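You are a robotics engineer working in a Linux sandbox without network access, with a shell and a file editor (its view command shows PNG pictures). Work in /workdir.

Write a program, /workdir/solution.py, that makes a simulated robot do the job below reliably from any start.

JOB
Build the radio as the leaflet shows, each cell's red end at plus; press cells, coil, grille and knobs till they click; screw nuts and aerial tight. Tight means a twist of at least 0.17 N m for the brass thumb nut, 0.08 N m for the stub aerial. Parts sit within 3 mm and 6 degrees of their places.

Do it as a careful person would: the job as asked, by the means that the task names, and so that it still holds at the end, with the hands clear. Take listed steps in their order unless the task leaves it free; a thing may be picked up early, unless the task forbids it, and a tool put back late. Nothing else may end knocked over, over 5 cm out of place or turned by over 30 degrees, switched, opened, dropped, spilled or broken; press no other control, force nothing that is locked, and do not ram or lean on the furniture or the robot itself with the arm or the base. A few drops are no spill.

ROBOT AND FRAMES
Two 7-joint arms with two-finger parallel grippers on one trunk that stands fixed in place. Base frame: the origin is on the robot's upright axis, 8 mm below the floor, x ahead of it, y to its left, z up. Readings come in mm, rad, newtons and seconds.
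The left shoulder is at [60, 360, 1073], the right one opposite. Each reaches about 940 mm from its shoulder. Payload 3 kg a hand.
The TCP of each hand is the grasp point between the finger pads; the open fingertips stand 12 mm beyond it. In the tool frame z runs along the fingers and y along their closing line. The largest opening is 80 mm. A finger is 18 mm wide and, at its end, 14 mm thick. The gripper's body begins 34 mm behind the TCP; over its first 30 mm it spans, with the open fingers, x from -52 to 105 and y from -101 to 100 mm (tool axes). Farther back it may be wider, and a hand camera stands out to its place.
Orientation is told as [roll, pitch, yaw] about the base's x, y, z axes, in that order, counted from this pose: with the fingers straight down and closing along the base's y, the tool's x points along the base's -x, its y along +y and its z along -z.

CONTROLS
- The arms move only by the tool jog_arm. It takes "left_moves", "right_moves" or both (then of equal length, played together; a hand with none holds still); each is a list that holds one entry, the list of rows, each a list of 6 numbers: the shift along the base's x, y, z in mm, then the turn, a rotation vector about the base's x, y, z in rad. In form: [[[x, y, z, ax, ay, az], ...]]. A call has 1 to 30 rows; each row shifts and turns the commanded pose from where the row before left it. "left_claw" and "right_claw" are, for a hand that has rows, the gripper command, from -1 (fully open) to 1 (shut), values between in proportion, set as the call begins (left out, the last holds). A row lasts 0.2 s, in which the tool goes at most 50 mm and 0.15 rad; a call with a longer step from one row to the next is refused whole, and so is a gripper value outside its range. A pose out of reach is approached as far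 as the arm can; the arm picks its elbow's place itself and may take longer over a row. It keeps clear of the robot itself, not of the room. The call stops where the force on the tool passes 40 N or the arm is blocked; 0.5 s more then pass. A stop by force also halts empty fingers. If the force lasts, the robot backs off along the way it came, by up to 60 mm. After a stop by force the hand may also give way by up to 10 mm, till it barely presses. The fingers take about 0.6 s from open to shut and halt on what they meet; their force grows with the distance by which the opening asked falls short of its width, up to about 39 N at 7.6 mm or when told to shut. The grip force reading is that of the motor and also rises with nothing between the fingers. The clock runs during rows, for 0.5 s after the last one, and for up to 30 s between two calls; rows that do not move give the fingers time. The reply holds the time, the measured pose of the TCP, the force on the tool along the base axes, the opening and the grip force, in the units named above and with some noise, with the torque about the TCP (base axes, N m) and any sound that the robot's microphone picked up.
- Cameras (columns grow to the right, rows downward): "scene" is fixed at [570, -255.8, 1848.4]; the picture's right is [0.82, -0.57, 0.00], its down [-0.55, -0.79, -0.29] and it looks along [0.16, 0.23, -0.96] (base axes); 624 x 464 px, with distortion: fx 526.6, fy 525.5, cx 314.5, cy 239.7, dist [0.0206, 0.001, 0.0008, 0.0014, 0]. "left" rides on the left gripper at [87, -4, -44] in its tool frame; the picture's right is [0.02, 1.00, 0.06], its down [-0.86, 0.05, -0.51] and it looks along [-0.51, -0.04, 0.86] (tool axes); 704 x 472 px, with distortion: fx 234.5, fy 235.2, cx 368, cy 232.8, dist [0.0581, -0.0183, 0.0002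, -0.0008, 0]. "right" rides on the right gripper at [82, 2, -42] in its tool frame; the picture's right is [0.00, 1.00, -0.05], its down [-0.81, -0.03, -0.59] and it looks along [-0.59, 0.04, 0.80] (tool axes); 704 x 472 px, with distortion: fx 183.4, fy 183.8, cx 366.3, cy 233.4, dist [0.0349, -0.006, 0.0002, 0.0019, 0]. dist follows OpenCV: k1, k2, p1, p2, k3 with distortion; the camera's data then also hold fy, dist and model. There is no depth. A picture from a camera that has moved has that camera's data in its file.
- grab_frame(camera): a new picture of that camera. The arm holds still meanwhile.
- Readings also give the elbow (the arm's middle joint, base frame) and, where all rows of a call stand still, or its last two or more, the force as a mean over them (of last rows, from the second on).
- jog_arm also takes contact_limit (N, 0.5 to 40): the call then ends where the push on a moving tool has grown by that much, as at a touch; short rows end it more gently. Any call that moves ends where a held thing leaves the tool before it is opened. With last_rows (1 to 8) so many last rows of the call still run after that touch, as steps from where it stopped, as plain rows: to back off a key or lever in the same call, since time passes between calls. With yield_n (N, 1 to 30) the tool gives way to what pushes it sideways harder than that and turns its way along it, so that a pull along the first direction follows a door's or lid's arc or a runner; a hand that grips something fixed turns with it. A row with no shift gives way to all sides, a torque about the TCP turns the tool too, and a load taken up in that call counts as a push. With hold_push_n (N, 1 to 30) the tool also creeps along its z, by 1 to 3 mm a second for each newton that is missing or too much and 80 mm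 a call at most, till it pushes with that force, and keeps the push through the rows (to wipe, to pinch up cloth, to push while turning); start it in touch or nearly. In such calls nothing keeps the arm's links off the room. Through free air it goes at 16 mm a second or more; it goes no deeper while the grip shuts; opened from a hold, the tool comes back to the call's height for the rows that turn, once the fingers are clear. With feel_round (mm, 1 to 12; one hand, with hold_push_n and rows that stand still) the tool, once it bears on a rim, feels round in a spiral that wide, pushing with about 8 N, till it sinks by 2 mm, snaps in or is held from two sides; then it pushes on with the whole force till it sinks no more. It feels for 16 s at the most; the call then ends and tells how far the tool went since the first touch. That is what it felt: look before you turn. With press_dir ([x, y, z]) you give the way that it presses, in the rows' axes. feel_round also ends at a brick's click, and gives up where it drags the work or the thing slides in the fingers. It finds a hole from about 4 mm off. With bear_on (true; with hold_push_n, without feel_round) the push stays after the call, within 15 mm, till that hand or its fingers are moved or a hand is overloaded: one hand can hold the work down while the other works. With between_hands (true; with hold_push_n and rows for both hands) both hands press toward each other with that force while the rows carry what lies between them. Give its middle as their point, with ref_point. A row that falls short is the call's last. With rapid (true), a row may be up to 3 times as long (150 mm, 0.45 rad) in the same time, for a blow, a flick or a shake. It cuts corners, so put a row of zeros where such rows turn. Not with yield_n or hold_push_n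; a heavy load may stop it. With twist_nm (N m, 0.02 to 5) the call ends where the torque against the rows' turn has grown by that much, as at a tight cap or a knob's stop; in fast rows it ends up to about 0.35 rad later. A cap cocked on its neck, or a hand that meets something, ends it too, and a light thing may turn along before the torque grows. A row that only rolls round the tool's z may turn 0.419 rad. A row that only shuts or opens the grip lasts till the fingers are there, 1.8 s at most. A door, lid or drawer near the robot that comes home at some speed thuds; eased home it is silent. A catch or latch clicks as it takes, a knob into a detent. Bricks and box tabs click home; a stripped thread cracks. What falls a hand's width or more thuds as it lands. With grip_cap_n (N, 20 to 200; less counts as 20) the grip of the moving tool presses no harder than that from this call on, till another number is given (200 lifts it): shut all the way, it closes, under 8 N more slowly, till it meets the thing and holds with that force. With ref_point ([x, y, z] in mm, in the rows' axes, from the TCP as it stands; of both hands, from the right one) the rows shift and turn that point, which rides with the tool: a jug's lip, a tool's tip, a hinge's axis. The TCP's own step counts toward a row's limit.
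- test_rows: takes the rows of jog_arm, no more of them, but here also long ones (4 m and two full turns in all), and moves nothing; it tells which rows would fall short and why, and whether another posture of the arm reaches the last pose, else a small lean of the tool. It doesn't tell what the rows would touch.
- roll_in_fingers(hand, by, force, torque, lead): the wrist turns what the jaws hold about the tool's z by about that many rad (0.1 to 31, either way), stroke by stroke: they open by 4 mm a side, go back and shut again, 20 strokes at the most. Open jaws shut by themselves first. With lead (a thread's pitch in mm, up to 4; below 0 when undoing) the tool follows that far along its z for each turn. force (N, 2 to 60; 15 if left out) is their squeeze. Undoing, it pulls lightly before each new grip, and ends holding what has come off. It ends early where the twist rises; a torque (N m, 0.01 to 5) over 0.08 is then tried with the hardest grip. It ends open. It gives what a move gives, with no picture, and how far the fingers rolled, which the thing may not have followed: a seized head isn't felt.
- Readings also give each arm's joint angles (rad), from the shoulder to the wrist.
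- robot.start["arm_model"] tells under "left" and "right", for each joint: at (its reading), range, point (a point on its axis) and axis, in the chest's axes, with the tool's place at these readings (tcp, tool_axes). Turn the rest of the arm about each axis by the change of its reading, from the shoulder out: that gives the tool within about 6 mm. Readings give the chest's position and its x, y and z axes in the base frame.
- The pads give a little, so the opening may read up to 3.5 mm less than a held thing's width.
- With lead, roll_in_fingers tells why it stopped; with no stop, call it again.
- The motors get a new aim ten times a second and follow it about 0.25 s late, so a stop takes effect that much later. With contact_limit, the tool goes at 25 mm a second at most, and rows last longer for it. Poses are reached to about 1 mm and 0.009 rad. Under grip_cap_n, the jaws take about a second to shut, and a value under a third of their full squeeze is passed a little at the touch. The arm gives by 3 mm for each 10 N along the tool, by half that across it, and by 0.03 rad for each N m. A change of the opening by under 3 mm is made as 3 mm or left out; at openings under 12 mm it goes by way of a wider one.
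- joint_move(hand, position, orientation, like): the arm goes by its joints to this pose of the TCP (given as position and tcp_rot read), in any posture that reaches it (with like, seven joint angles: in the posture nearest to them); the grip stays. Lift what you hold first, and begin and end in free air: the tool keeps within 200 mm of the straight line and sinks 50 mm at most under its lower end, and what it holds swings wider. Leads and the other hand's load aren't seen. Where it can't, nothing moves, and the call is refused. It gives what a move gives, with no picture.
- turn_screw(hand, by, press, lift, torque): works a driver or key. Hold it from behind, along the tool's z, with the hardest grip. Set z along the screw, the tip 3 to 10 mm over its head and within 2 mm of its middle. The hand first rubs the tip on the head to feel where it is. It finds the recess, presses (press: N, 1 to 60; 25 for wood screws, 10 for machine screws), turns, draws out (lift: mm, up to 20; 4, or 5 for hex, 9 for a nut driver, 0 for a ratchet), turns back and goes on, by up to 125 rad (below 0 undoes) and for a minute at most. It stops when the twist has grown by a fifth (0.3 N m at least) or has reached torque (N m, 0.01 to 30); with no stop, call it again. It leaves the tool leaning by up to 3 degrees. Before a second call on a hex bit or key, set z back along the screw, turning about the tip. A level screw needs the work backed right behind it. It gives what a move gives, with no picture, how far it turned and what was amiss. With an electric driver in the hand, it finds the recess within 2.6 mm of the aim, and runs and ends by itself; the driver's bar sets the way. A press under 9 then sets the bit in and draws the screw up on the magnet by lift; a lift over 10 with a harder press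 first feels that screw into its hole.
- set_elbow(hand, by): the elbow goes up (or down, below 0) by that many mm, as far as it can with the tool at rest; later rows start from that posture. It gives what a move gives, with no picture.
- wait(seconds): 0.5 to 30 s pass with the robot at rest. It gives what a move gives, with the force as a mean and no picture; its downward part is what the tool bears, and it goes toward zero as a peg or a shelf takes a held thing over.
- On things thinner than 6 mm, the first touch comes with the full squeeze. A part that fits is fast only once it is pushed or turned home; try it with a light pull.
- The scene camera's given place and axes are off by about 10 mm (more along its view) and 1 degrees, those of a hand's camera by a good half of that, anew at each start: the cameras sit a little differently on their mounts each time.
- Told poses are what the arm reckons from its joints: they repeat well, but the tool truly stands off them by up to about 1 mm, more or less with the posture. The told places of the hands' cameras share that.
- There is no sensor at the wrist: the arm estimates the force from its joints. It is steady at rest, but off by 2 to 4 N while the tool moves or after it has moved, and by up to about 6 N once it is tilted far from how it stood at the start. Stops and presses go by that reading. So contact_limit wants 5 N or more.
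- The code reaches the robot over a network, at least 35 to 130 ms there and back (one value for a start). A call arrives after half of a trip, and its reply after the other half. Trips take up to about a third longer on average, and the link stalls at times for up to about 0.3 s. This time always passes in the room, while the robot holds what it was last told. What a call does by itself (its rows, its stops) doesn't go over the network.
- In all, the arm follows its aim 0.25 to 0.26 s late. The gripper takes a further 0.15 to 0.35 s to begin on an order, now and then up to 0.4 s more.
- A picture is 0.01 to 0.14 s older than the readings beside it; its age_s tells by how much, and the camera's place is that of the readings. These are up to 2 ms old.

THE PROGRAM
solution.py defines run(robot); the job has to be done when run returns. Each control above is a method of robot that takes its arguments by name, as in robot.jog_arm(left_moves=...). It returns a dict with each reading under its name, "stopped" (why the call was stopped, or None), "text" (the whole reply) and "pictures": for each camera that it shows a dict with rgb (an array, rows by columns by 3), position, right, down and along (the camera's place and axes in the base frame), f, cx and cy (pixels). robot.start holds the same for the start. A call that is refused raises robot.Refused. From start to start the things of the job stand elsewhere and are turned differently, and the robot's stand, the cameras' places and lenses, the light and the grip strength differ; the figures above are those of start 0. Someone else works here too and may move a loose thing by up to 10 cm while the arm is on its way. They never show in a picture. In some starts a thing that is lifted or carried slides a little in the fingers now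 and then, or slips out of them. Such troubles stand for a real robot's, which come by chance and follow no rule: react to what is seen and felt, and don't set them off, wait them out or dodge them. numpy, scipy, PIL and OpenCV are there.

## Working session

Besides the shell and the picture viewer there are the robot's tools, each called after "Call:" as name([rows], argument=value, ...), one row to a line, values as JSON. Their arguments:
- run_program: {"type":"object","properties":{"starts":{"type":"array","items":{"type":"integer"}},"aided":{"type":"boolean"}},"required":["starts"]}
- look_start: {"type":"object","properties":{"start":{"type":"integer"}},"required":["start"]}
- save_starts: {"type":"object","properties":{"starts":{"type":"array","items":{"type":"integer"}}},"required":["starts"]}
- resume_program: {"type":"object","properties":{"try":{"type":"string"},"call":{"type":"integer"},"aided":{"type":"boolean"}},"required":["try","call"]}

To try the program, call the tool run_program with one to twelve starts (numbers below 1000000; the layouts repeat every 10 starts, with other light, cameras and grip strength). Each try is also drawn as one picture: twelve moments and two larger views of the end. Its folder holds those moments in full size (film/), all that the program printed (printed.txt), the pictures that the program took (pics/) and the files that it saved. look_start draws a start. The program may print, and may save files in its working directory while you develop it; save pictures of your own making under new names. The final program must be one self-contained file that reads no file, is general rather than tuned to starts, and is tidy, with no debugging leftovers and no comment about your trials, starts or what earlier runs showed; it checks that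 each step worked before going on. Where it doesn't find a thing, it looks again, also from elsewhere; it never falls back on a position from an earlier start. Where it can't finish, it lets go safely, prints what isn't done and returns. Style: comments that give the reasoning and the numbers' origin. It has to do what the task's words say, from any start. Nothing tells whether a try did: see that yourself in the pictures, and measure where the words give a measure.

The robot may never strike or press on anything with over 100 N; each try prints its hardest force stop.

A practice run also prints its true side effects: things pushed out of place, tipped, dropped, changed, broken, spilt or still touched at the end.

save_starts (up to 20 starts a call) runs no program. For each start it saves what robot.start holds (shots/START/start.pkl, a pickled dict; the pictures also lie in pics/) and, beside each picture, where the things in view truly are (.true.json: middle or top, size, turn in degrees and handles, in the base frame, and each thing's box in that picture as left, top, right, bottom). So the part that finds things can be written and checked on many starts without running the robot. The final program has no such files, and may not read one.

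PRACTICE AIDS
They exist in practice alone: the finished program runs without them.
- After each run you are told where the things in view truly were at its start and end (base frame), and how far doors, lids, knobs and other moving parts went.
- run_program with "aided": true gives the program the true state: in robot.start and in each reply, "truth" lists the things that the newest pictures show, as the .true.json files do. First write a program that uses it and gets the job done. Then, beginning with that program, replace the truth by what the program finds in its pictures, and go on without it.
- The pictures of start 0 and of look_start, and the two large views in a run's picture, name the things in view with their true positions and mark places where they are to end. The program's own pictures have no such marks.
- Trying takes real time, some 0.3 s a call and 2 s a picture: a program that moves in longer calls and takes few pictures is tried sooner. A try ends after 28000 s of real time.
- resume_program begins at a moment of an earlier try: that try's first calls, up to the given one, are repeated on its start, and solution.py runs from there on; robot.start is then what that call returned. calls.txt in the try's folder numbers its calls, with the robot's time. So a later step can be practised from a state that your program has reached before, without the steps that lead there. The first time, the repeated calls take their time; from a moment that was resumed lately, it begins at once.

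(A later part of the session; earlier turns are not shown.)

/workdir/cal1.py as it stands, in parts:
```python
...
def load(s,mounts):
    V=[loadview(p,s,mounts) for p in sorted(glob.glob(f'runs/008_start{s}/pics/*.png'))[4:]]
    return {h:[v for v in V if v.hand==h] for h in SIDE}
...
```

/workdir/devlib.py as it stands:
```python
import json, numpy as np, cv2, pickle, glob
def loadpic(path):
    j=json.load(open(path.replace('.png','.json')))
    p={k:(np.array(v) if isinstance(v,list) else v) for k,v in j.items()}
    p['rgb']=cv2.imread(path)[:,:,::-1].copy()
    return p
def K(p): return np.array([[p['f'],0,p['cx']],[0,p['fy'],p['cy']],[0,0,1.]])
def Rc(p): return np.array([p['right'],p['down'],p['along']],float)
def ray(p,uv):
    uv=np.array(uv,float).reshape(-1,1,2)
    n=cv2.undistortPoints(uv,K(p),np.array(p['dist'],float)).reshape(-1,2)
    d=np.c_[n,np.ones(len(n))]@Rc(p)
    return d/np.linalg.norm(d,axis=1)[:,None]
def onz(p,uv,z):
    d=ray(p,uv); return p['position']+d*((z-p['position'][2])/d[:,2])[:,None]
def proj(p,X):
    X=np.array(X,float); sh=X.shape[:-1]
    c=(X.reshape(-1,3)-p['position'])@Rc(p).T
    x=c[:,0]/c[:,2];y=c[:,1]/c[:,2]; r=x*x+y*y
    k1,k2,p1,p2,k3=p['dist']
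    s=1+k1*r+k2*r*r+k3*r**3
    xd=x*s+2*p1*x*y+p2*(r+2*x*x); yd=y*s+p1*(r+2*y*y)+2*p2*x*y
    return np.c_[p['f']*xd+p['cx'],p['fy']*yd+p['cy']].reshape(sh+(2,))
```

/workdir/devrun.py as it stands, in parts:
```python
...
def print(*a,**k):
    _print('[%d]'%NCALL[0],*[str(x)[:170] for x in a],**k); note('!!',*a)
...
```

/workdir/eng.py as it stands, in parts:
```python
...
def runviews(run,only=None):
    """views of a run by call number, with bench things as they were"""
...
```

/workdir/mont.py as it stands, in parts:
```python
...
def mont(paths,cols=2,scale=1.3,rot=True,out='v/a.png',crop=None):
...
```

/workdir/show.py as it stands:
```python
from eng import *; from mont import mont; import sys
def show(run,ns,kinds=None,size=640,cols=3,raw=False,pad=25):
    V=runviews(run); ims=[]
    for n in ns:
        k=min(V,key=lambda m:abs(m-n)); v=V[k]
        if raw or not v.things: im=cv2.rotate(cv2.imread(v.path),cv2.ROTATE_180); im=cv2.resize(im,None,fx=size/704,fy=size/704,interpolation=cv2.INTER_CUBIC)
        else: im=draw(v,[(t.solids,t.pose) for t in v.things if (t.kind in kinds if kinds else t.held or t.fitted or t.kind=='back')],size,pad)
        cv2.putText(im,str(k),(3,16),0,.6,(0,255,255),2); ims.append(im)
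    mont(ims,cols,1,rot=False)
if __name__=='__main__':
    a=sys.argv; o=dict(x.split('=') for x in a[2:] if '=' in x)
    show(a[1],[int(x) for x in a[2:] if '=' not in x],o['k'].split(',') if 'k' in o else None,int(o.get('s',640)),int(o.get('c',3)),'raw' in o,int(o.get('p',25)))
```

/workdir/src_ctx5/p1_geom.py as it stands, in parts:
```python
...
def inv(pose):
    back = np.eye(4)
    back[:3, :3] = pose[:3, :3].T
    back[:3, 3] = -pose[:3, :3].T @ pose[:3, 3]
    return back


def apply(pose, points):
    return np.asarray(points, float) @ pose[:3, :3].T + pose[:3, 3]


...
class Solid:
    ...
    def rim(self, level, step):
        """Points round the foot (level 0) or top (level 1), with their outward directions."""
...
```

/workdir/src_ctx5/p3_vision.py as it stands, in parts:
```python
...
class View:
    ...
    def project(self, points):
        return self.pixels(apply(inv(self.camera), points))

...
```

```bash
cd /workdir && for s in 0 8; do echo == $s; awk '/STEP aerial/{f=1} f' runs/022_start$s/log.txt | grep -E "roll|seated|radio|height|!!|STEP|FIND|refit" | cut -c1-420 | head -40; done
```

```text
== 0
   # [589] STEP aerial cpu 34
   # [593] refit aerial [-0.2, 0.0, -0.2] 0.67
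   # [596] refit aerial [0.4, 0.2, -0.1] 0.7
   # [596] refit aerial [-0.1, -0.0, -0.0] 0.73
   # [605] radio [0.8, 0.7, 1.3] 0.95
   # [612] height aerial [0.3, 0.8, 1.0]
613 roll right  {'by': 12.3, 'lead': 1.0, 'torque': 0.15} -> 1219.5 j[0.4, 1.0, 0.3] [694.9, 68.6, 829.4] rpy [0.002, -0.002, 1.56] F [-1.3, 1.5, 2.3] op 18.7 g 0.0 fingers rolled: 12.305 | strokes: 6
   # [616] radio [1.7, 3.9, 0.1] 0.65
   # [616] seated aerial [-14.2, -8.4, 1.9] 0.41
   # [616] height aerial [-14.2, -8.4, 1.9]
619 roll right  {'by': 18.53, 'lead': 1.0, 'torque': 0.15} -> 1226.5 j[0.4, 0.9, 0.3] [684.1, 48.9, 832.3] rpy [0.002, -0.003, 1.316] F [-1.5, 2.7, 0.8] op 0.0 g 21.7 fingers rolled: 0.0 | strokes: 0 | stopped: the jaws are shut, and hold nothing
   # [622] !! Trying again: the radio isn't where it was.
   # [645] radio [4.8, 0.2, -1.6] 0.89
   # [645] STEP aerial cpu 36
   # [650] refit aerial [1.0, 1.0, -0.1] 0.0 at [685.0, 52.1, 786.6] tilt 0.04
   # [650] !! Trying again: the aerial isn't where it was.
   # [669] radio [0.1, 0.0, -0.3] 0.87
   # [682] FIND aerial [684.0, 51.0, 738.0] True 0.66 at [694.3, 68.6, 785.3] tilt 0.0
   # [682] STEP aerial cpu 45
   # [688] refit aerial [-0.1, -0.0, -0.2] 0.69 at [694.2, 68.6, 785.1] tilt 0.0
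   # [691] refit aerial [0.4, 0.1, 0.0] 0.8 at [694.6, 68.7, 785.1] tilt 0.01
   # [691] refit aerial [-0.1, -0.1, 0.1] 0.79 at [694.5, 68.6, 785.2] tilt 0.0
   # [695] height aerial [0.1, 0.8, 0.8]
696 roll right  {'by': 11.41, 'lead': 1.0, 'torque': 0.15} -> 1422.3 j[0.5, 1.0, 0.2] [695.6, 69.1, 830.1] rpy [0.0, 0.005, 1.284] F [-1.8, -0.5, 1.0] op 18.7 g 0.1 fingers rolled: 6.283 | strokes: 6 | stopped: the twist at the wrist rose to the torque asked for
   # [699] radio [0.7, -0.1, 0.5] 0.96
   # [699] seated aerial [-0.1, 0.3, 0.3] 0.74
   # [699] height aerial [-0.1, 0.3, 0.3]
   # [701] !! The radio is built.
== 8
   # [522] STEP aerial cpu 29
   # [527] refit aerial [-0.6, 0.4, -0.3] 0.68
   # [530] refit aerial [0.2, 0.4, 0.1] 0.79
   # [530] refit aerial [-0.1, -0.2, 0.2] 0.76
   # [549] refit aerial [0.4, -1.2, -0.3] 0.73
   # [552] refit aerial [-0.1, -0.1, -0.4] 0.66
   # [552] refit aerial [-0.0, -0.2, -0.3] 0.7
   # [562] radio [-0.5, -4.6, 0.9] 0.59
   # [570] height aerial [-0.1, -1.2, -1.5]
571 roll left  {'by': 9.42, 'lead': 1.0, 'torque': 0.15} -> 1136.0 j[0.2, 0.8, 0.2] [726.7, 111.3, 818.9] rpy [-0.004, -0.004, -1.134] F [-0.6, 0.0, -0.2] op 18.6 g 0.1 fingers rolled: 9.425 | strokes: 5
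   # [574] !! Trying again: the radio isn't where it was.
   # [595] radio [3.3, -0.0, -1.3] 0.88
   # [595] STEP aerial cpu 33
   # [600] refit aerial [-1.4, -2.9, 0.3] 0.13 at [725.4, 100.4, 772.2] tilt 0.07
   # [600] !! Trying again: the aerial isn't where it was.
   # [619] radio [0.2, 0.3, -0.3] 0.88
   # [632] FIND aerial [727.0, 103.0, 727.0] True 0.66 at [720.9, 101.1, 771.5] tilt 0.01
   # [632] STEP aerial cpu 41
   # [635] refit aerial [0.3, -0.5, -0.5] 0.7 at [721.3, 100.6, 771.0] tilt 0.02
   # [638] refit aerial [0.0, -0.1, -0.2] 0.72 at [721.3, 100.5, 770.8] tilt 0.0
   # [638] refit aerial [0.0, -0.0, -0.2] 0.72 at [721.3, 100.5, 770.6] tilt 0.0
   # [655] refit aerial [0.6, -0.8, -0.3] 0.69
   # [658] refit aerial [-0.1, -0.4, 0.3] 0.69
   # [658] refit aerial [0.0, 0.2, 0.2] 0.7
   # [668] radio [0.1, 0.1, -0.1] 0.9
   # [676] height aerial [-0.2, 0.4, 3.4]
677 roll left  {'by': 18.85, 'lead': 1.0, 'torque': 0.15} -> 1378.9 j[-0.2, 1.0, 0.6] [731.6, 124.3, 816.9] rpy [0.012, -0.003, 2.356] F [-0.3, 0.2, 0.1] op 18.9 g 0.0 fingers rolled: 18.5 | strokes: 7
   # [680] radio [0.2, 0.3, 0.1] 0.89
   # [680] seated aerial [0.1, 0.2, 1.0] 0.63
   # [680] height aerial [0.1, 0.2, 1.0]
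687 roll left  {'by': 12.62, 'lead': 1.0, 'torque': 0.15} -> 1448.4 j[0.2, 0.8, 0.2] [731.0, 124.3, 820.0] rpy [-0.003, 0.002, -1.18] F [-1.0, 0.5, 0.1] op 18.6 g 0.1 fingers rolled: 12.619 | strokes: 6
   # [690] radio [-0.1, -0.3, -0.1] 0.87
   # [690] seated aerial [-0.0, -0.4, 0.5] 0.65
   # [690] height aerial [-0.0, -0.4, 0.5]
692 roll left  {'by': 9.42, 'lead': 1.0, 'torque': 0.15} -> 1479.0 j[0.1, 0.8, 0.3] [731.6, 125.0, 818.8] rpy [0.0, -0.005, -1.681] F [0.3, -0.2, 0.2] op 18.6 g 0.0 fingers rolled: 3.491 | strokes: 4 | stopped: it turns too hard, or the strokes slip, at about 0.14 N m
   # [695] radio [0.3, 0.1, 0.3] 0.9
   # [695] seated aerial [0.1, 0.1, 0.9] 0.63
   # [695] height aerial [0.1, 0.1, 0.9]
   # [697] !! The radio is built.
```

```bash
cd /workdir && for s in 0 8 7; do echo == $s; awk '/STEP nut/{f=1} /STEP grille/{f=0} f' runs/022_start$s/log.txt | grep -E "roll|seated|radio|!!|STEP" | sed -E 's/ j\[[^]]*\]//; s/rpy.*op/op/' | cut -c1-260 | head -24; done
```

```text
== 0
   # [400] STEP nut cpu 26
   # [417] radio [-0.5, 0.4, 0.3] 0.94
423 roll right  {'by': 18.85, 'lead': 1.0, 'torque': 0.3} -> 686.3 [594.8, 70.0, 800.6] op 37.7 g 0.1 fingers rolled: 18.675 | strokes: 7
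   # [426] radio [-0.5, 0.2, 0.1] 0.86
   # [426] seated nut [0.3, -0.5, 3.1] 0.86
429 roll right  {'by': 18.85, 'lead': 1.0, 'torque': 0.3} -> 768.9 [594.1, 70.8, 798.4] opped: the twist at the wrist rose to the torque asked for
   # [432] radio [-0.1, -0.0, -0.2] 0.88
   # [432] seated nut [0.3, -0.5, 0.2] 0.86
   # [433] STEP nut cpu 27
   # [449] radio [-0.5, 0.2, 0.5] 0.96
454 roll right  {'by': 18.85, 'lead': 1.0, 'torque': 0.3} -> 862.0 [700.3, -131.8, 800.1] op 36.0 g 0.1 fingers rolled: 18.5 | strokes: 7
   # [457] radio [-0.3, -0.1, 0.1] 0.9
   # [457] seated nut [1.0, -0.3, 3.1] 0.85
461 roll right  {'by': 18.85, 'lead': 1.0, 'torque': 0.3} -> 936.5 [699.8, -132.4, 797.6] op 38.4 g 0.3 fingers rolled: 18.675 | strokes: 7
   # [464] radio [-0.3, -0.2, -0.2] 0.9
   # [464] seated nut [0.9, -0.2, 0.0] 0.84
466 roll right  {'by': 9.42, 'lead': 1.0, 'torque': 0.3} -> 958.2 [699.3, -133.3, 798.2] opped: the twist at the wrist rose to the torque asked for
   # [469] radio [-0.0, 0.4, -0.1] 0.9
   # [469] seated nut [0.9, -0.2, 0.0] 0.82
== 8
   # [316] STEP nut cpu 20
   # [335] radio [0.3, 1.1, 0.4] 0.86
340 roll right  {'by': 18.85, 'lead': 1.0, 'torque': 0.3} -> 547.9 [629.5, 105.5, 790.4] op 38.1 g 0.1 fingers rolled: 18.5 | strokes: 7
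   # [343] radio [-0.0, -0.0, 0.1] 0.82
   # [343] seated nut [-0.4, -0.8, 3.2] 0.86
350 roll right  {'by': 18.85, 'lead': 1.0, 'torque': 0.3} -> 623.7 [629.5, 105.7, 786.9] op 36.8 g 0.1 fingers rolled: 18.5 | strokes: 7
   # [353] radio [-0.2, -0.1, -0.0] 0.81
   # [353] seated nut [-0.4, -0.7, 0.1] 0.84
359 roll right  {'by': 9.42, 'lead': 1.0, 'torque': 0.3} -> 649.4 [629.3, 106.4, 786.8] opped: the twist at the wrist rose to the torque asked for
   # [362] radio [-0.2, 0.2, 0.0] 0.79
   # [362] seated nut [-0.4, -0.7, 0.2] 0.84
   # [363] STEP nut cpu 21
   # [379] radio [-0.1, 0.1, -0.2] 0.93
387 roll right  {'by': 18.85, 'lead': 1.0, 'torque': 0.3} -> 743.8 [769.9, -74.0, 790.6] op 38.1 g 0.0 fingers rolled: 18.5 | strokes: 7
   # [390] radio [-0.2, -0.3, -0.0] 0.89
   # [390] seated nut [0.4, -0.9, 3.3] 0.78
396 roll right  {'by': 18.85, 'lead': 1.0, 'torque': 0.3} -> 818.2 [769.2, -75.1, 787.6] op 36.8 g 0.1 fingers rolled: 18.5 | strokes: 7
   # [399] radio [0.1, 0.2, -0.1] 0.92
   # [399] seated nut [0.3, -0.8, 0.3] 0.83
404 roll right  {'by': 9.42, 'lead': 1.0, 'torque': 0.3} -> 843.9 [769.6, -74.3, 786.8] opped: the twist at the wrist rose to the torque asked for
   # [407] radio [-0.1, 0.0, 0.2] 0.92
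   # [407] seated nut [0.3, -1.0, 0.3] 0.83
== 7
   # [503] STEP nut cpu 34
   # [521] radio [0.4, 0.5, 0.3] 0.91
528 roll left  {'by': 18.85, 'lead': 1.0, 'torque': 0.3} -> 857.0 [630.5, 3.2, 796.6] op 37.8 g 0.0 fingers rolled: 18.675 | strokes: 7
   # [531] radio [-1.2, 0.4, -0.1] 0.91
   # [531] seated nut [-0.2, 0.5, 3.6] 0.82
536 roll left  {'by': 18.85, 'lead': 1.0, 'torque': 0.3} -> 932.2 [629.5, 2.8, 793.1] op 37.8 g 0.1 fingers rolled: 18.675 | strokes: 7
   # [539] radio [-0.4, -0.1, 0.1] 0.87
   # [539] seated nut [-0.2, 0.5, 0.6] 0.83
541 roll left  {'by': 10.27, 'lead': 1.0, 'torque': 0.3} -> 1013.6 [631.4, 4.8, 793.7] op 37.4 g 0.1 fingers rolled: 8.203 | strokes: 10
   # [544] radio [0.7, 0.9, 0.0] 0.87
   # [544] seated nut [-0.2, 0.6, 0.6] 0.84
546 roll left  {'by': 10.17, 'lead': 1.0, 'torque': 0.3} -> 1049.5 [630.8, 3.7, 793.3] opped: the twist at the wrist rose to the torque asked for
   # [549] radio [-0.3, -0.0, 0.0] 0.89
   # [549] seated nut [-0.2, 0.5, 0.6] 0.81
   # [550] STEP nut cpu 36
   # [567] radio [-1.1, 0.2, 0.2] 0.92
576 roll right  {'by': 18.85, 'lead': 1.0, 'torque': 0.3} -> 1151.1 [763.7, -181.7, 797.6] op 38.2 g 0.1 fingers rolled: 18.5 | strokes: 7
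   # [579] radio [-0.4, 0.3, -0.2] 0.89
   # [579] seated nut [-0.2, -0.9, 3.5] 0.84
586 roll right  {'by': 18.85, 'lead': 1.0, 'torque': 0.3} -> 1225.4 [762.5, -181.8, 795.0] op 35.9 g 0.1 fingers rolled: 18.5 | strokes: 7
   # [589] radio [-0.7, 0.2, 0.1] 0.9
   # [589] seated nut [-0.1, -0.9, 0.5] 0.84
593 roll right  {'by': 9.42, 'lead': 1.0, 'torque': 0.3} -> 1306.7 [763.1, -182.7, 793.2] opped: the twist at the wrist rose to the torque asked for
   # [596] radio [0.1, -0.4, -0.1] 0.91
```

```bash
cd /workdir && ls runs/022_start8 | grep -v -E "^view|^snap" ; sed -n '/STEP aerial/,$p' runs/022_start8/log.txt | sed -E 's/ j\[[^]]*\]//' | cut -c1-220 | sed -n '28,72p'; timeout 100 python3 show.py 022_start8 562 574 668 695 c=2 s=560
```

```text
calls.txt
film
film.png
log.txt
pics
printed.txt
solution.py
542 jog_ right 1r [0.0, 0.0, 0.0, 0.0, 0.0, 0.0] {'right_claw': 0.42} -> 1052.8 [568.6, -214.5, 764.0] rpy [-0.005, -0.075, 1.047] F [-0.3, -0.6, 0.8] op 23.4 g 0.1 
543 jog_ right 4r [0.0, 0.0, 80.0, 0.0, 0.0, 0.0]  -> 1054.3 [568.3, -214.4, 844.2] rpy [-0.005, -0.075, 1.047] F [-2.0, 0.1, -1.2] op 23.4 g 0.0 
   # [543] shifted to [571.0, -211.0, 727.0]
   # [543] take aerial left [571.0, -211.0, 727.0] lean -0.0 -0.0 [0.0, 0.0, 44.0]
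544 jog_ right 18r [31.29, -386.24, 135.88, -0.03, 0.06, -1.05]  -> 1058.8 [599.8, -601.2, 980.3] rpy [0.003, -0.003, 0.0] F [0.3, 1.5, 0.6] op 23.4 g 0.1 
545 jog_ left 30r [-25.49, -704.99, -81.97, -0.0, 0.0, -1.37]  -> 1065.8 [574.0, -103.9, 886.3] rpy [-0.004, 0.003, -1.367] F [-1.2, 1.7, 1.2] op 0.0 g 22.7 
546 jog_ left 5r [-3.82, -105.75, -12.3, -0.0, 0.0, -0.2]  -> 1067.5 [570.8, -208.5, 874.4] rpy [-0.003, 0.005, -1.571] F [-0.7, 1.2, 0.1] op 0.0 g 22.8 
547 jog_ left 1r [0.0, 0.0, 0.0, 0.0, 0.0, 0.0] {'left_claw': -0.04} -> 1068.8 [571.2, -208.1, 874.2] rpy [-0.005, 0.005, -1.571] F [-1.3, 0.4, -0.2] op 41.9 g 0.1 
548 jog_ left 1r [0.0, 0.0, 0.0, 0.0, 0.0, 0.0]  -> 1069.6 [571.2, -208.1, 874.2] rpy [-0.005, 0.005, -1.571] F [-1.4, 0.3, -0.2] op 41.9 g 0.0 
549 grab left   -> 
   # [549] refit aerial [0.4, -1.2, -0.3] 0.73
550 jog_ left 2r [0.02, -3.13, -58.76, -0.01, -0.0, -0.0]  -> 1070.8 [571.0, -211.8, 816.2] rpy [0.003, 0.002, -1.571] F [-0.1, 1.5, 1.5] op 41.9 g 0.1 
551 jog_ left 1r [0.0, 0.0, 0.0, 0.0, 0.0, 0.0]  -> 1071.6 [570.7, -211.8, 815.9] rpy [0.003, 0.002, -1.571] F [-0.5, 0.6, 1.2] op 41.9 g 0.0 
552 grab left   -> 
   # [552] refit aerial [-0.1, -0.1, -0.4] 0.66
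   # [552] refit aerial [-0.0, -0.2, -0.3] 0.7
553 jog_ left 1r [0.0, 0.0, 0.0, 0.0, 0.0, 0.0] {'left_claw': 0.41} -> 1073.0 [570.7, -211.8, 815.9] rpy [0.003, 0.002, -1.571] F [-0.4, 0.6, 1.3] op 23.7 g 0.0 
554 jog_ left 1r [-0.07, -0.31, 0.0, 0.0, 0.0, -0.0]  -> 1073.8 [570.7, -211.8, 815.9] rpy [0.003, 0.002, -1.571] F [-0.4, 0.6, 1.3] op 23.7 g 0.1 
555 jog_ left 12r [0.0, 0.0, -45.69, 0.0, 0.0, 0.0] {'contact_limit': 7} -> 1076.9 [570.9, -212.2, 769.3] rpy [0.002, 0.002, -1.571] F [0.2, 0.0, 1.8] op 23.7 g 0.1 
556 jog_ left 2r [0.2, 0.53, 0.36, -0.0, 0.0, -0.0]  -> 1077.9 [570.7, -212.0, 770.7] rpy [0.003, 0.002, -1.571] F [-0.3, 0.2, 1.3] op 23.7 g 0.1 
557 jog_ left 1r [0.0, 0.0, 0.0, 0.0, 0.0, 0.0] {'left_claw': 1.0} -> 1079.1 [571.3, -211.7, 770.3] rpy [0.0, -0.003, -1.571] F [0.3, -0.1, 1.1] op 10.9 g 29.3 
   # [557] took 11.5 10.9
558 jog_ left 1r [0.0, 0.0, 22.59, 0.0, 0.0, 0.0]  -> 1080.7 [570.9, -211.4, 792.5] rpy [0.0, -0.003, -1.571] F [0.3, -0.4, 0.4] op 10.9 g 29.3 
559 jog_ left 16r [159.22, 332.78, 57.1, 0.0, -0.0, 0.44]  -> 1084.7 [731.2, 121.3, 850.2] rpy [0.0, 0.002, -1.129] F [-1.7, -1.0, 0.1] op 10.9 g 29.1 
560 jog_ left 1r [0.0, -0.0, -9.41, -0.0, 0.0, -0.0]  -> 1085.5 [731.4, 121.1, 841.4] rpy [0.0, 0.0, -1.129] F [0.7, 0.5, 0.8] op 10.9 g 28.9 
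561 jog_ left 1r [0.0, 0.0, 0.0, 0.0, 0.0, 0.0]  -> 1086.3 [731.3, 121.1, 841.3] rpy [0.0, 0.002, -1.129] F [0.5, 0.4, 0.5] op 10.9 g 29.2 
562 grab left   -> 
   # [562] hold [-0.2, -0.1, -0.7] [0.001, 0.0, 0.0] [0.72, 0.7, 0.71]
   # [562] radio [-0.5, -4.6, 0.9] 0.59
563 jog_ left 3r [-1.8, -12.28, -11.33, -0.0, -0.0, -0.0]  -> 1087.9 [729.6, 108.6, 829.7] rpy [0.0, 0.0, -1.129] F [-1.2, 0.4, 0.1] op 10.9 g 29.3 
564 jog_ left 2r [-0.66, 0.71, -0.51, -0.0, -0.0, 0.0]  -> 1088.9 [728.4, 109.3, 829.0] rpy [0.0, 0.0, -1.129] F [0.2, 0.4, 0.1] op 10.9 g 29.2 
565 jog_ left 2r [0.3, 0.15, 0.05, -0.0, -0.0, 0.0]  -> 1089.9 [728.4, 109.3, 828.9] rpy [0.0, 0.002, -1.129] F [0.2, 0.5, 0.1] op 10.9 g 28.8 
566 jog_ left 2r [0.3, 0.15, 0.13, -0.0, -0.0, 0.0]  -> 1091.0 [729.8, 109.9, 828.9] rpy [0.0, 0.002, -1.129] F [-0.9, 0.6, 0.4] op 10.9 g 28.7 
567 jog_ left 2r [-0.82, -0.33, 0.13, -0.0, -0.0, 0.0]  -> 1092.0 [728.5, 109.5, 828.9] rpy [0.0, -0.012, -1.129] F [0.3, 0.5, 0.7] op 10.9 g 28.6 
568 jog_ left 6r [0.0, 0.0, -9.0, 0.0, 0.0, -0.0] {'contact_limit': 6} -> 1093.8 [728.7, 109.3, 820.4] rpy [0.0, -0.012, -1.129] F [0.2, 1.8, 1.8] op 10.9 g 29.1 
569 jog_ left 6r [0.0, 0.0, 0.0, 0.0, 0.0, 0.0] {'hold_push_n': 6} -> 1095.6 [728.9, 109.3, 817.1] rpy [0.0, -0.01, -1.129] F [-1.5, 2.3, 5.7] op 10.9 g 29.2 
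570 jog_ left 8r [0.0, 0.0, 0.0, 0.0, -0.0, 0.0] {'hold_push_n': 9} -> 1097.9 [729.0, 108.4, 817.1] rpy [0.002, -0.007, -1.127] F [-3.6, 0.3, 8.3] op 10.9 g 29.0 
   # [570] height aerial [-0.1, -1.2, -1.5]
   # [570] INSERTED aerial calls 13
571 roll left  {'by': 9.42, 'lead': 1.0, 'torque': 0.15} -> 1136.0 [726.7, 111.3, 818.9] rpy [-0.004, -0.004, -1.134] F [-0.6, 0.0, -0.2] op 18.6 g 0.1 fingers rolled: 9.425 | strokes: 5
572 jog_ left 1r [0.0, 0.0, 0.0, 0.01, -0.0, 0.01]  -> 1136.8 [726.7, 111.3, 818.9] rpy [-0.004, -0.004, -1.134] F [-0.5, 0.0, -0.2] op 18.6 g 0.0 
573 jog_ left 1r [0.0, 0.0, 0.0, 0.0, 0.0, 0.0]  -> 1137.7 [726.7, 111.3, 818.9] rpy [-0.004, -0.004, -1.134] F [-0.5, -0.1, -0.1] op 18.6 g 0.0 
574 grab left   -> 
   # [574] !! Trying again: the radio isn't where it was.
575 jog_ left 2r [0.0, 0.0, 37.85, 0.0, 0.0, 0.0]  -> 1138.9 [726.8, 111.9, 856.3] rpy [0.005, 0.0, -1.134] F [-1.1, 0.4, 0.1] op 18.6 g 0.0 
```

View /workdir/v/a.png

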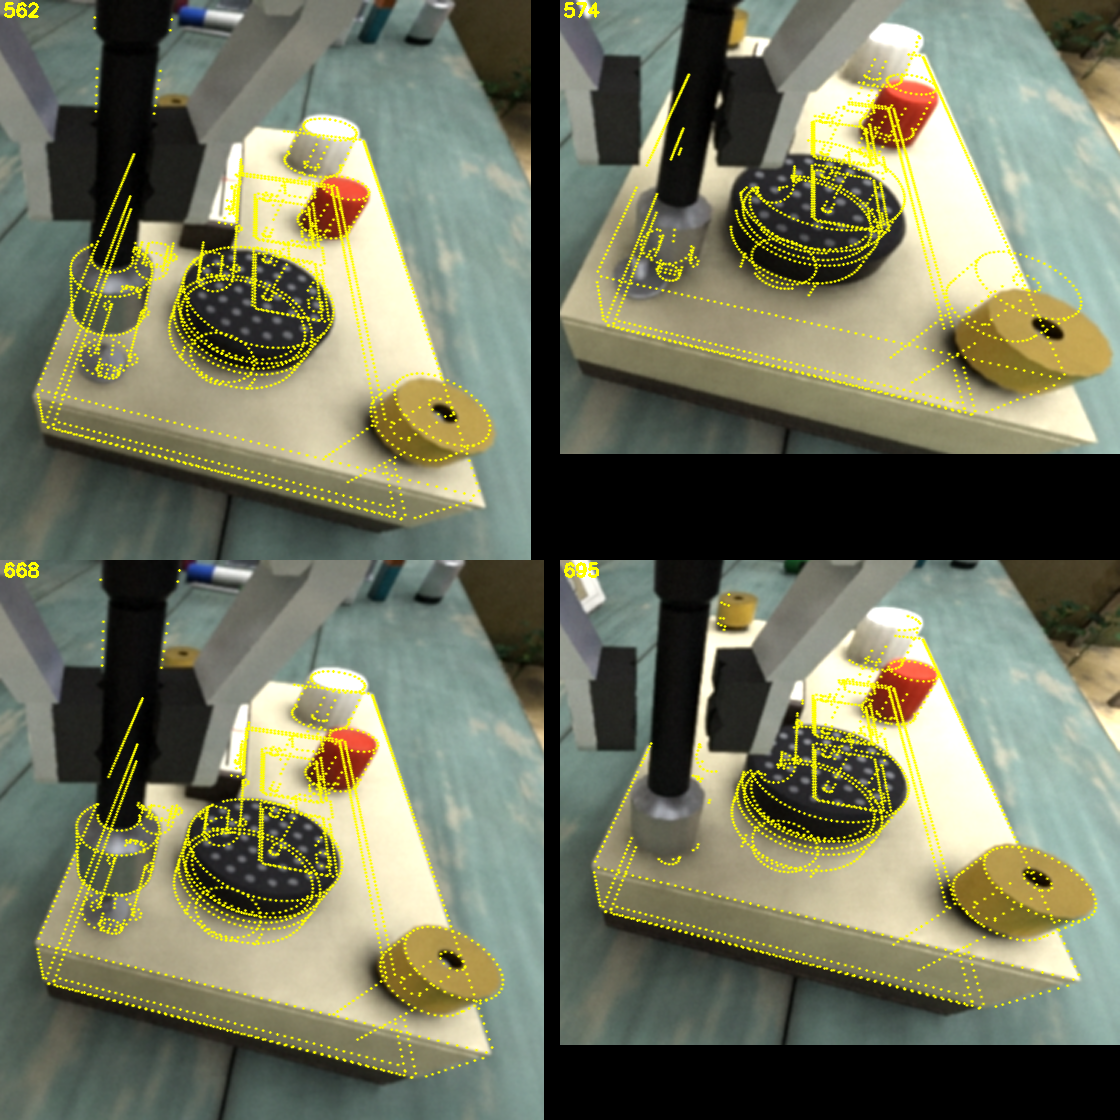

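```bash
cd /workdir && cat > t.py <<'E'
import pickle,glob,numpy as np
for s in (0,4,5,7,8):
    out=[]
    for k in sorted(glob.glob(f'runs/022_start{s}/view*.pkl')):
        m=pickle.load(open(k,'rb'))
        if m['things']:
            e=[(abs(np.linalg.norm(t[1][:3,0])-1),t[0]) for t in m['things']]
            if max(e)[0]>1e-3: out.append((int(k[-8:-4]),max(e)[1],round(max(e)[0],3)))
    print(s,out[:16])
E
python3 t.py; for s in 4 7; do echo == $s; awk '/STEP aerial/{f=1} f' runs/022_start$s/log.txt | grep -E "roll|seated|!!|STEP|FIND|INSERT" | sed -E 's/ j\[[^]]*\]//; s/rpy.* op /op /; s/.lead.*0.15//' | cut -c1-200 | head -32; done
```

```text
0 [(560, 'red knob', np.float64(0.002)), (563, 'red knob', np.float64(0.002)), (573, 'red knob', np.float64(0.002)), (593, 'white knob', np.float64(0.012)), (596, 'white knob', np.float64(0.012)), (605, 'white knob', np.float64(0.012)), (616, 'aerial', np.float64(0.04)), (622, 'aerial', np.float64(0.396)), (629, 'aerial', np.float64(0.396)), (632, 'aerial', np.float64(0.396)), (635, 'aerial', np.float64(0.396)), (639, 'aerial', np.float64(0.396)), (642, 'aerial', np.float64(0.396)), (645, 'aerial', np.float64(0.396)), (650, 'aerial', np.float64(0.332)), (653, 'white knob', np.float64(0.008))]
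4 [(775, 'nut', np.float64(0.005)), (785, 'nut', np.float64(0.025)), (792, 'nut', np.float64(0.078)), (795, 'nut', np.float64(0.078)), (804, 'nut', np.float64(0.078)), (813, 'nut', np.float64(0.078)), (816, 'nut', np.float64(0.078)), (826, 'nut', np.float64(0.078)), (831, 'nut', np.float64(0.078)), (839, 'nut', np.float64(0.078)), (842, 'nut', np.float64(0.078)), (845, 'nut', np.float64(0.078)), (849, 'nut', np.float64(0.078)), (852, 'nut', np.float64(0.078)), (855, 'nut', np.float64(0.078)), (860, 'nut', np.float64(0.191))]
5 [(700, 'front', np.float64(0.002)), (703, 'front', np.float64(0.002)), (706, 'front', np.float64(0.002)), (709, 'front', np.float64(0.002)), (714, 'front', np.float64(0.002)), (717, 'front', np.float64(0.002)), (722, 'front', np.float64(0.002)), (725, 'front', np.float64(0.002)), (728, 'front', np.float64(0.002)), (732, 'front', np.float64(0.002)), (735, 'front', np.float64(0.002)), (738, 'front', np.float64(0.002)), (742, 'front', np.float64(0.012)), (745, 'front', np.float64(0.012)), (748, 'front', np.float64(0.012)), (751, 'front', np.float64(0.012))]
7 [(596, 'nut', np.float64(0.003)), (602, 'nut', np.float64(0.01)), (605, 'nut', np.float64(0.01)), (615, 'nut', np.float64(0.01)), (623, 'nut', np.float64(0.01)), (626, 'nut', np.float64(0.01)), (636, 'nut', np.float64(0.01)), (653, 'grille', np.float64(0.05)), (656, 'grille', np.float64(0.05)), (666, 'grille', np.float64(0.05)), (686, 'red knob', np.float64(0.251)), (689, 'red knob', np.float64(0.251)), (694, 'red knob', np.float64(0.251)), (697, 'red knob', np.float64(0.251)), (700, 'red knob', np.float64(0.251)), (704, 'red knob', np.float64(0.251))]
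8 [(464, 'grille', np.float64(0.002)), (467, 'grille', np.float64(0.002)), (478, 'grille', np.float64(0.002)), (494, 'red knob', np.float64(0.009)), (497, 'red knob', np.float64(0.009)), (506, 'red knob', np.float64(0.009)), (527, 'white knob', np.float64(0.041)), (530, 'white knob', np.float64(0.041)), (539, 'white knob', np.float64(0.041)), (549, 'white knob', np.float64(0.041)), (552, 'white knob', np.float64(0.041)), (562, 'white knob', np.float64(0.041)), (574, 'aerial', np.float64(0.132)), (579, 'aerial', np.float64(0.132)), (582, 'aerial', np.float64(0.132)), (585, 'aerial', np.float64(0.132))]
== 4
   # [992] STEP aerial cpu 117
   # [1013] INSERTED aerial calls 10
1014 roll right  {'by': 18.85, } -> 1929.0 [710.9, 42.8, 826.4] op 18.7 g 0.1 fingers rolled: 18.5 | strokes: 7
   # [1017] seated aerial [0.4, 0.3, 0.3] 0.67
1024 roll right  {'by': 9.42, } -> 1985.5 [711.7, 41.9, 824.7] op 18.7 g 0.0 fingers rolled: 9.425 | strokes: 5
   # [1027] seated aerial [0.4, 0.3, 0.3] 0.68
1034 roll right  {'by': 9.42, } -> 2039.4 [711.4, 42.2, 825.5] op 18.7 g 0.0 fingers rolled: 9.425 | strokes: 5
   # [1037] seated aerial [0.3, 0.3, 0.3] 0.63
1043 roll right  {'by': 9.42, } -> 2089.2 [712.1, 42.7, 825.6] op 18.7 g 0.1 fingers rolled: 9.425 | strokes: 5
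   # [1046] seated aerial [0.5, 0.3, 0.3] 0.67
1049 roll right  {'by': 9.42, } -> 2136.1 [711.1, 42.9, 824.8] op 18.7 g 0.1 fingers rolled: 9.425 | strokes: 5
   # [1052] seated aerial [0.9, 0.6, 0.4] 0.62
1055 roll right  {'by': 9.42, } -> 2184.4 [710.4, 44.1, 825.5] op 18.7 g 0.1 fingers rolled: 9.425 | strokes: 5
   # [1058] seated aerial [3.1, 2.1, 1.0] 0.56
1063 roll right  {'by': 12.67, } -> 2219.1 [711.7, 43.5, 824.8] op 18.7 g 0.0 fingers rolled: 3.962 | strokes: 4 | stopped: the twist at the wrist rose to the torque asked for
   # [1066] seated aerial [3.6, 2.4, 1.0] 0.33
   # [1066] !! Trying again: the aerial isn't where it was.
   # [1100] FIND aerial [714.0, 52.0, 734.0] True 0.79 at [711.6, 43.1, 780.5] tilt 0.0
   # [1100] STEP aerial cpu 127
1115 roll right  {'by': 9.42, } -> 2367.1 [712.5, 43.5, 825.6] op 18.7 g 0.0 fingers rolled: 9.425 | strokes: 5
   # [1118] seated aerial [-0.4, 0.2, 0.3] 0.66
1125 roll right  {'by': 9.42, } -> 2419.9 [712.7, 43.4, 825.0] op 18.7 g 0.0 fingers rolled: 9.425 | strokes: 5
   # [1128] seated aerial [-0.4, 0.2, 0.3] 0.65
1130 roll right  {'by': 9.42, } -> 2467.4 [711.9, 43.7, 825.2] op 18.7 g 0.0 fingers rolled: 9.425 | strokes: 5
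   # [1133] seated aerial [-0.3, 0.2, 0.3] 0.62
1140 roll right  {'by': 9.42, } -> 2520.8 [711.8, 43.5, 825.5] op 18.7 g 0.1 fingers rolled: 9.425 | strokes: 5
   # [1143] seated aerial [-0.3, 0.1, 0.3] 0.68
1145 roll right  {'by': 9.42, } -> 2568.6 [711.4, 43.9, 825.3] op 18.7 g 0.1 fingers rolled: 9.425 | strokes: 5
   # [1148] seated aerial [-0.3, 0.2, 0.3] 0.66
1153 roll right  {'by': 9.42, } -> 2620.1 [710.0, 42.0, 826.9] op 18.7 g 0.1 fingers rolled: 9.425 | strokes: 5
   # [1156] seated aerial [-0.5, 0.2, 0.3] 0.67
1158 roll right  {'by': 9.42, } -> 2667.6 [709.1, 41.4, 826.3] op 18.7 g 0.0 fingers rolled: 9.425 | strokes: 5
== 7
   # [753] STEP aerial cpu 49
   # [778] INSERTED aerial calls 14
779 roll right  {'by': 18.85, } -> 1663.4 [732.8, 18.2, 824.0] op 18.7 g 0.1 fingers rolled: 18.326 | strokes: 7
   # [782] seated aerial [0.3, 0.3, 0.4] 0.6
784 roll right  {'by': 9.42, } -> 1717.0 [732.1, 17.4, 827.4] op 18.7 g 0.2 fingers rolled: 9.425 | strokes: 5
   # [787] seated aerial [0.3, 0.3, 0.4] 0.6
794 roll right  {'by': 9.42, } -> 1770.1 [732.1, 17.7, 825.7] op 18.7 g 0.0 fingers rolled: 9.425 | strokes: 5
   # [797] seated aerial [0.3, 0.3, 0.4] 0.61
799 roll right  {'by': 9.42, } -> 1817.9 [731.7, 18.5, 825.9] op 18.7 g 0.1 fingers rolled: 9.425 | strokes: 5
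   # [802] seated aerial [-0.5, -0.7, 1.8] 0.61
804 roll right  {'by': 17.45, } -> 1880.5 [728.5, 20.2, 826.8] op 18.7 g 0.0 fingers rolled: 15.184 | strokes: 6
   # [807] seated aerial [0.4, 0.3, 0.3] 0.57
810 roll right  {'by': 9.42, } -> 1934.2 [729.2, 18.6, 825.1] op 18.7 g 0.1 fingers rolled: 9.425 | strokes: 5
   # [813] seated aerial [0.5, 0.5, 0.4] 0.59
820 roll right  {'by': 9.42, } -> 1987.6 [728.7, 18.0, 825.7] op 18.7 g 0.0 fingers rolled: 9.425 | strokes: 5
   # [823] seated aerial [1.5, 1.5, 0.7] 0.57
830 roll right  {'by': 10.76, } -> 2043.8 [724.5, 18.1, 826.6] op 18.7 g 0.0 fingers rolled: 10.751 | strokes: 5
   # [833] seated aerial [1.6, 1.6, 0.7] 0.28
   # [833] !! Trying again: the aerial isn't where it was.
   # [867] FIND aerial [729.0, 22.0, 733.0] True 0.71 at [728.0, 18.6, 779.8] tilt 0.0
   # [867] STEP aerial cpu 61
882 roll right  {'by': 9.85, } -> 2194.5 [727.8, 18.3, 825.1] op 18.7 g 0.1 fingers rolled: 9.844 | strokes: 5
   # [885] seated aerial [0.5, -0.2, 1.4] 0.57
887 roll right  {'by': 15.33, } -> 2262.5 [726.5, 18.7, 826.7] op 18.7 g 0.1 fingers rolled: 15.184 | strokes: 6
   # [890] seated aerial [0.3, -0.1, 1.2] 0.61
893 roll right  {'by': 13.55, } -> 2332.7 [725.2, 18.4, 827.1] op 18.7 g 0.0 fingers rolled: 13.544 | strokes: 6
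   # [896] seated aerial [-0.2, 0.1, 0.6] 0.59
902 roll right  {'by': 9.97, } -> 2390.3 [725.5, 19.1, 826.3] op 18.7 g 0.1 fingers rolled: 9.966 | strokes: 5
   # [905] seated aerial [0.4, -0.1, 1.2] 0.6
907 roll right  {'by': 14.12, } -> 2452.9 [723.7, 19.1, 827.1] op 18.7 g 0.1 fingers rolled: 14.12 | strokes: 6
   # [910] seated aerial [0.7, -0.3, 1.7] 0.62
912 roll right  {'by': 17.02, } -> 2485.3 [722.8, 19.7, 826.2] op 18.7 g 0.0 fingers rolled: 3.351 | strokes: 4 | stopped: the twist at the wrist rose to the torque asked for
```

```bash
cd /workdir
for s in "0 194" "5 248" "7 220" "7 689" "5 549" "4 380" "4 429" "4 464" "4 508" "4 627"; do set -- $s; echo "== $s"; grep -E "^   #" runs/022_start$1/log.txt | awk -v n=$2 '{split($2,a,/[][]/); if (a[2]>=n-8 && a[2]<=n+42) print}' | grep -v -E "STEP|radio" | cut -c1-150 | head -8; done
```

```text
== 0 194
   # [186] seated choke [-0.0, -0.4, -0.6] 0.82
   # [186] take speaker left [792.0, 118.0, 738.0] lean -0.0 -0.0 [0.0, 0.0, 28.0]
   # [191] refit speaker [0.2, 0.2, -0.0] 0.88
   # [194] refit speaker [2.1, -2.1, 0.8] 0.0
   # [194] !! Trying again: the speaker isn't where it was.
   # [214] REVIEW missing [] new [('speaker', 784, 183)]
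   # [227] FIND speaker [784.0, 183.0, 738.0] True 0.85 at [784.3, 183.3, 737.8] tilt 0.0
   # [227] take speaker left [784.0, 183.0, 738.0] lean -0.0 -0.0 [0.0, 0.0, 28.0]
== 5 248
   # [245] refit choke [-0.2, -0.2, -0.2] 0.78
   # [248] refit choke [-0.6, -1.0, -0.1] 0.0
   # [248] !! Trying again: the choke isn't where it was.
   # [270] REVIEW missing [] new [('choke', 658, -270)]
   # [282] FIND choke [658.0, -270.0, 726.0] True 0.76 at [658.5, -270.4, 725.2] tilt 0.01
   # [282] take choke right [658.0, -270.0, 725.0] lean -0.0 -0.0 [-4.0, 0.0, 26.0]
   # [285] refit choke [-0.6, -0.4, 0.1] 0.83
   # [288] refit choke [0.0, -0.0, 0.3] 0.81
== 7 220
   # [217] refit cell [-0.1, -0.2, -0.3] 0.76
   # [220] refit cell [2.8, 1.3, -0.2] 0.0
   # [220] !! Trying again: the cell isn't where it was.
   # [242] REVIEW missing [] new [('cell', 652, 206)]
   # [255] FIND cell [652.0, 207.0, 733.0] True 0.8 at [652.9, 206.5, 741.4] tilt 0.0
   # [255] SHIFT cell [653.0, 207.0, 741.0]
   # [255] take cell left [653.0, 207.0, 741.0] lean -0.0 -0.0 [0.0, 0.0, 7.0]
   # [259] refit cell [-0.0, -0.4, -0.4] 0.79
== 7 689
   # [682] take white knob right [661.0, 75.0, 733.0] lean -0.0 -0.0 [0.0, 0.0, 16.0]
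   # [686] refit white knob [-0.1, 0.2, 0.3] 0.43
   # [689] refit white knob [-0.1, 0.3, 0.0] 0.17
   # [689] !! Trying again: the white knob isn't where it was.
   # [710] REVIEW missing [] new [('white knob', 661, 75)]
   # [723] FIND white knob [661.0, 75.0, 733.0] True 0.83 at [661.2, 74.7, 733.1] tilt 0.01
   # [723] take white knob right [661.0, 75.0, 733.0] lean -0.0 -0.0 [0.0, 0.0, 16.0]
   # [728] refit white knob [0.0, 0.5, 0.2] 0.82
== 5 549
   # [541] seated nut [-0.4, 0.1, 0.1] 0.83
   # [542] take nut right [636.0, 87.0, 726.0] lean -0.0 -0.0 [0.0, 0.0, 15.0]
   # [546] refit nut [0.2, 0.1, 0.2] 0.79
   # [549] refit nut [0.0, 0.0, 0.0] 0.0
   # [549] !! Trying again: the nut isn't where it was.
   # [570] REVIEW missing [] new [('nut', 636, 87)]
   # [583] FIND nut [636.0, 87.0, 726.0] True 0.84 at [636.3, 87.3, 725.5] tilt 0.0
   # [583] take nut right [636.0, 87.0, 725.0] lean -0.0 -0.0 [0.0, 0.0, 15.0]
== 4 380
   # [373] shifted to [677.0, -344.0, 734.0]
   # [373] GOAL front [854.0, -377.0, 734.0] -> [799.0, -387.0, 734.0]
   # [377] refit front [-0.2, 0.1, 0.0] 0.63
   # [380] refit front [-0.2, 0.2, 0.1] 0.06
   # [380] !! Trying again: the front isn't where it was.
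   # [401] refit nut [-0.5, -4.1, 0.0] 0.0
   # [401] REVIEW missing [] new [('front', 853, -377), ('nut', 607, -188)]
   # [413] FIND front [854.0, -377.0, 734.0] True 0.41 at [853.7, -377.1, 733.8] tilt 0.0
== 4 429
   # [426] FIND nut [608.0, -188.0, 734.0] True 0.83 at [607.6, -188.0, 733.8] tilt 0.0
   # [426] GOAL front [854.0, -377.0, 734.0] -> [799.0, -387.0, 734.0]
   # [429] refit front [0.0, -0.1, 0.2] 0.0
   # [429] !! Trying again: the front isn't where it was.
   # [449] REVIEW missing [] new [('front', 853, -377)]
   # [461] FIND front [854.0, -377.0, 734.0] True 0.48 at [853.8, -377.3, 733.7] tilt 0.0
   # [461] GOAL front [854.0, -377.0, 734.0] -> [799.0, -387.0, 734.0]
   # [464] refit front [-0.0, 0.1, 0.3] 0.0
== 4 464
   # [461] FIND front [854.0, -377.0, 734.0] True 0.48 at [853.8, -377.3, 733.7] tilt 0.0
   # [461] GOAL front [854.0, -377.0, 734.0] -> [799.0, -387.0, 734.0]
   # [464] refit front [-0.0, 0.1, 0.3] 0.0
   # [464] !! Trying again: the front isn't where it was.
   # [484] REVIEW missing [] new [('front', 854, -376)]
   # [496] FIND front [854.0, -377.0, 734.0] True 0.49 at [853.8, -377.2, 733.7] tilt 0.0
   # [496] GOAL front [854.0, -377.0, 734.0] -> [799.0, -387.0, 734.0]
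   # [499] refit front [-0.2, 0.1, 0.4] 0.51
== 4 508
   # [502] refit front [0.1, -0.1, 0.0] 0.32
   # [502] refit front [-0.0, 0.0, 0.0] 0.42
   # [508] refit front [3.2, -0.2, -0.2] 0.03
   # [508] !! Trying again: the front isn't where it was.
   # [529] REVIEW missing [] new [('front', 804, -386)]
   # [541] FIND front [804.0, -387.0, 734.0] True 0.56 at [803.8, -386.9, 734.0] tilt 0.0
   # [548] seated green board [0.6, 0.7, -0.0] 0.86
   # [548] height green board [0.6, 0.7, -0.0]
== 4 627
   # [619] seated nut [-0.3, 0.3, 0.4] 0.89
   # [620] take nut right [608.0, -188.0, 734.0] lean -0.0 -0.0 [0.0, 0.0, 15.0]
   # [624] refit nut [-0.1, 0.4, -0.0] 0.65
   # [627] refit nut [0.0, 0.0, 0.0] 0.0
   # [627] !! Trying again: the nut isn't where it was.
   # [649] REVIEW missing [] new [('nut', 607, -188)]
   # [661] FIND nut [608.0, -188.0, 734.0] True 0.85 at [607.3, -187.8, 733.9] tilt 0.02
   # [661] take nut right [607.0, -188.0, 734.0] lean -0.0 -0.0 [0.0, 0.0, 15.0]
```

```bash
cd /workdir && cat > t.py <<'E'
from eng import *; from mont import mont
ims=[]
for run,n,k in (('022_start5',549,'nut'),('022_start4',627,'nut'),('022_start4',380,'front'),('022_start4',429,'front'),('022_start4',508,'front'),('022_start7',689,'white knob')):
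    v=runviews(run,[n])[n]
    im=cv2.imread(v.path)
    for t in v.things:
        if t.kind==k and not t.fitted:
            for q in v.project(apply(t.pose,t.outline.rim(1,6)[0])): cv2.circle(im,tuple(q.astype(int)),1,(0,255,255),-1)
    ims.append(cv2.resize(cv2.rotate(im,cv2.ROTATE_180),None,fx=.7,fy=.7))
mont(ims,3,1,rot=False)
E
timeout 100 python3 t.py
```

```text
(no output)
```

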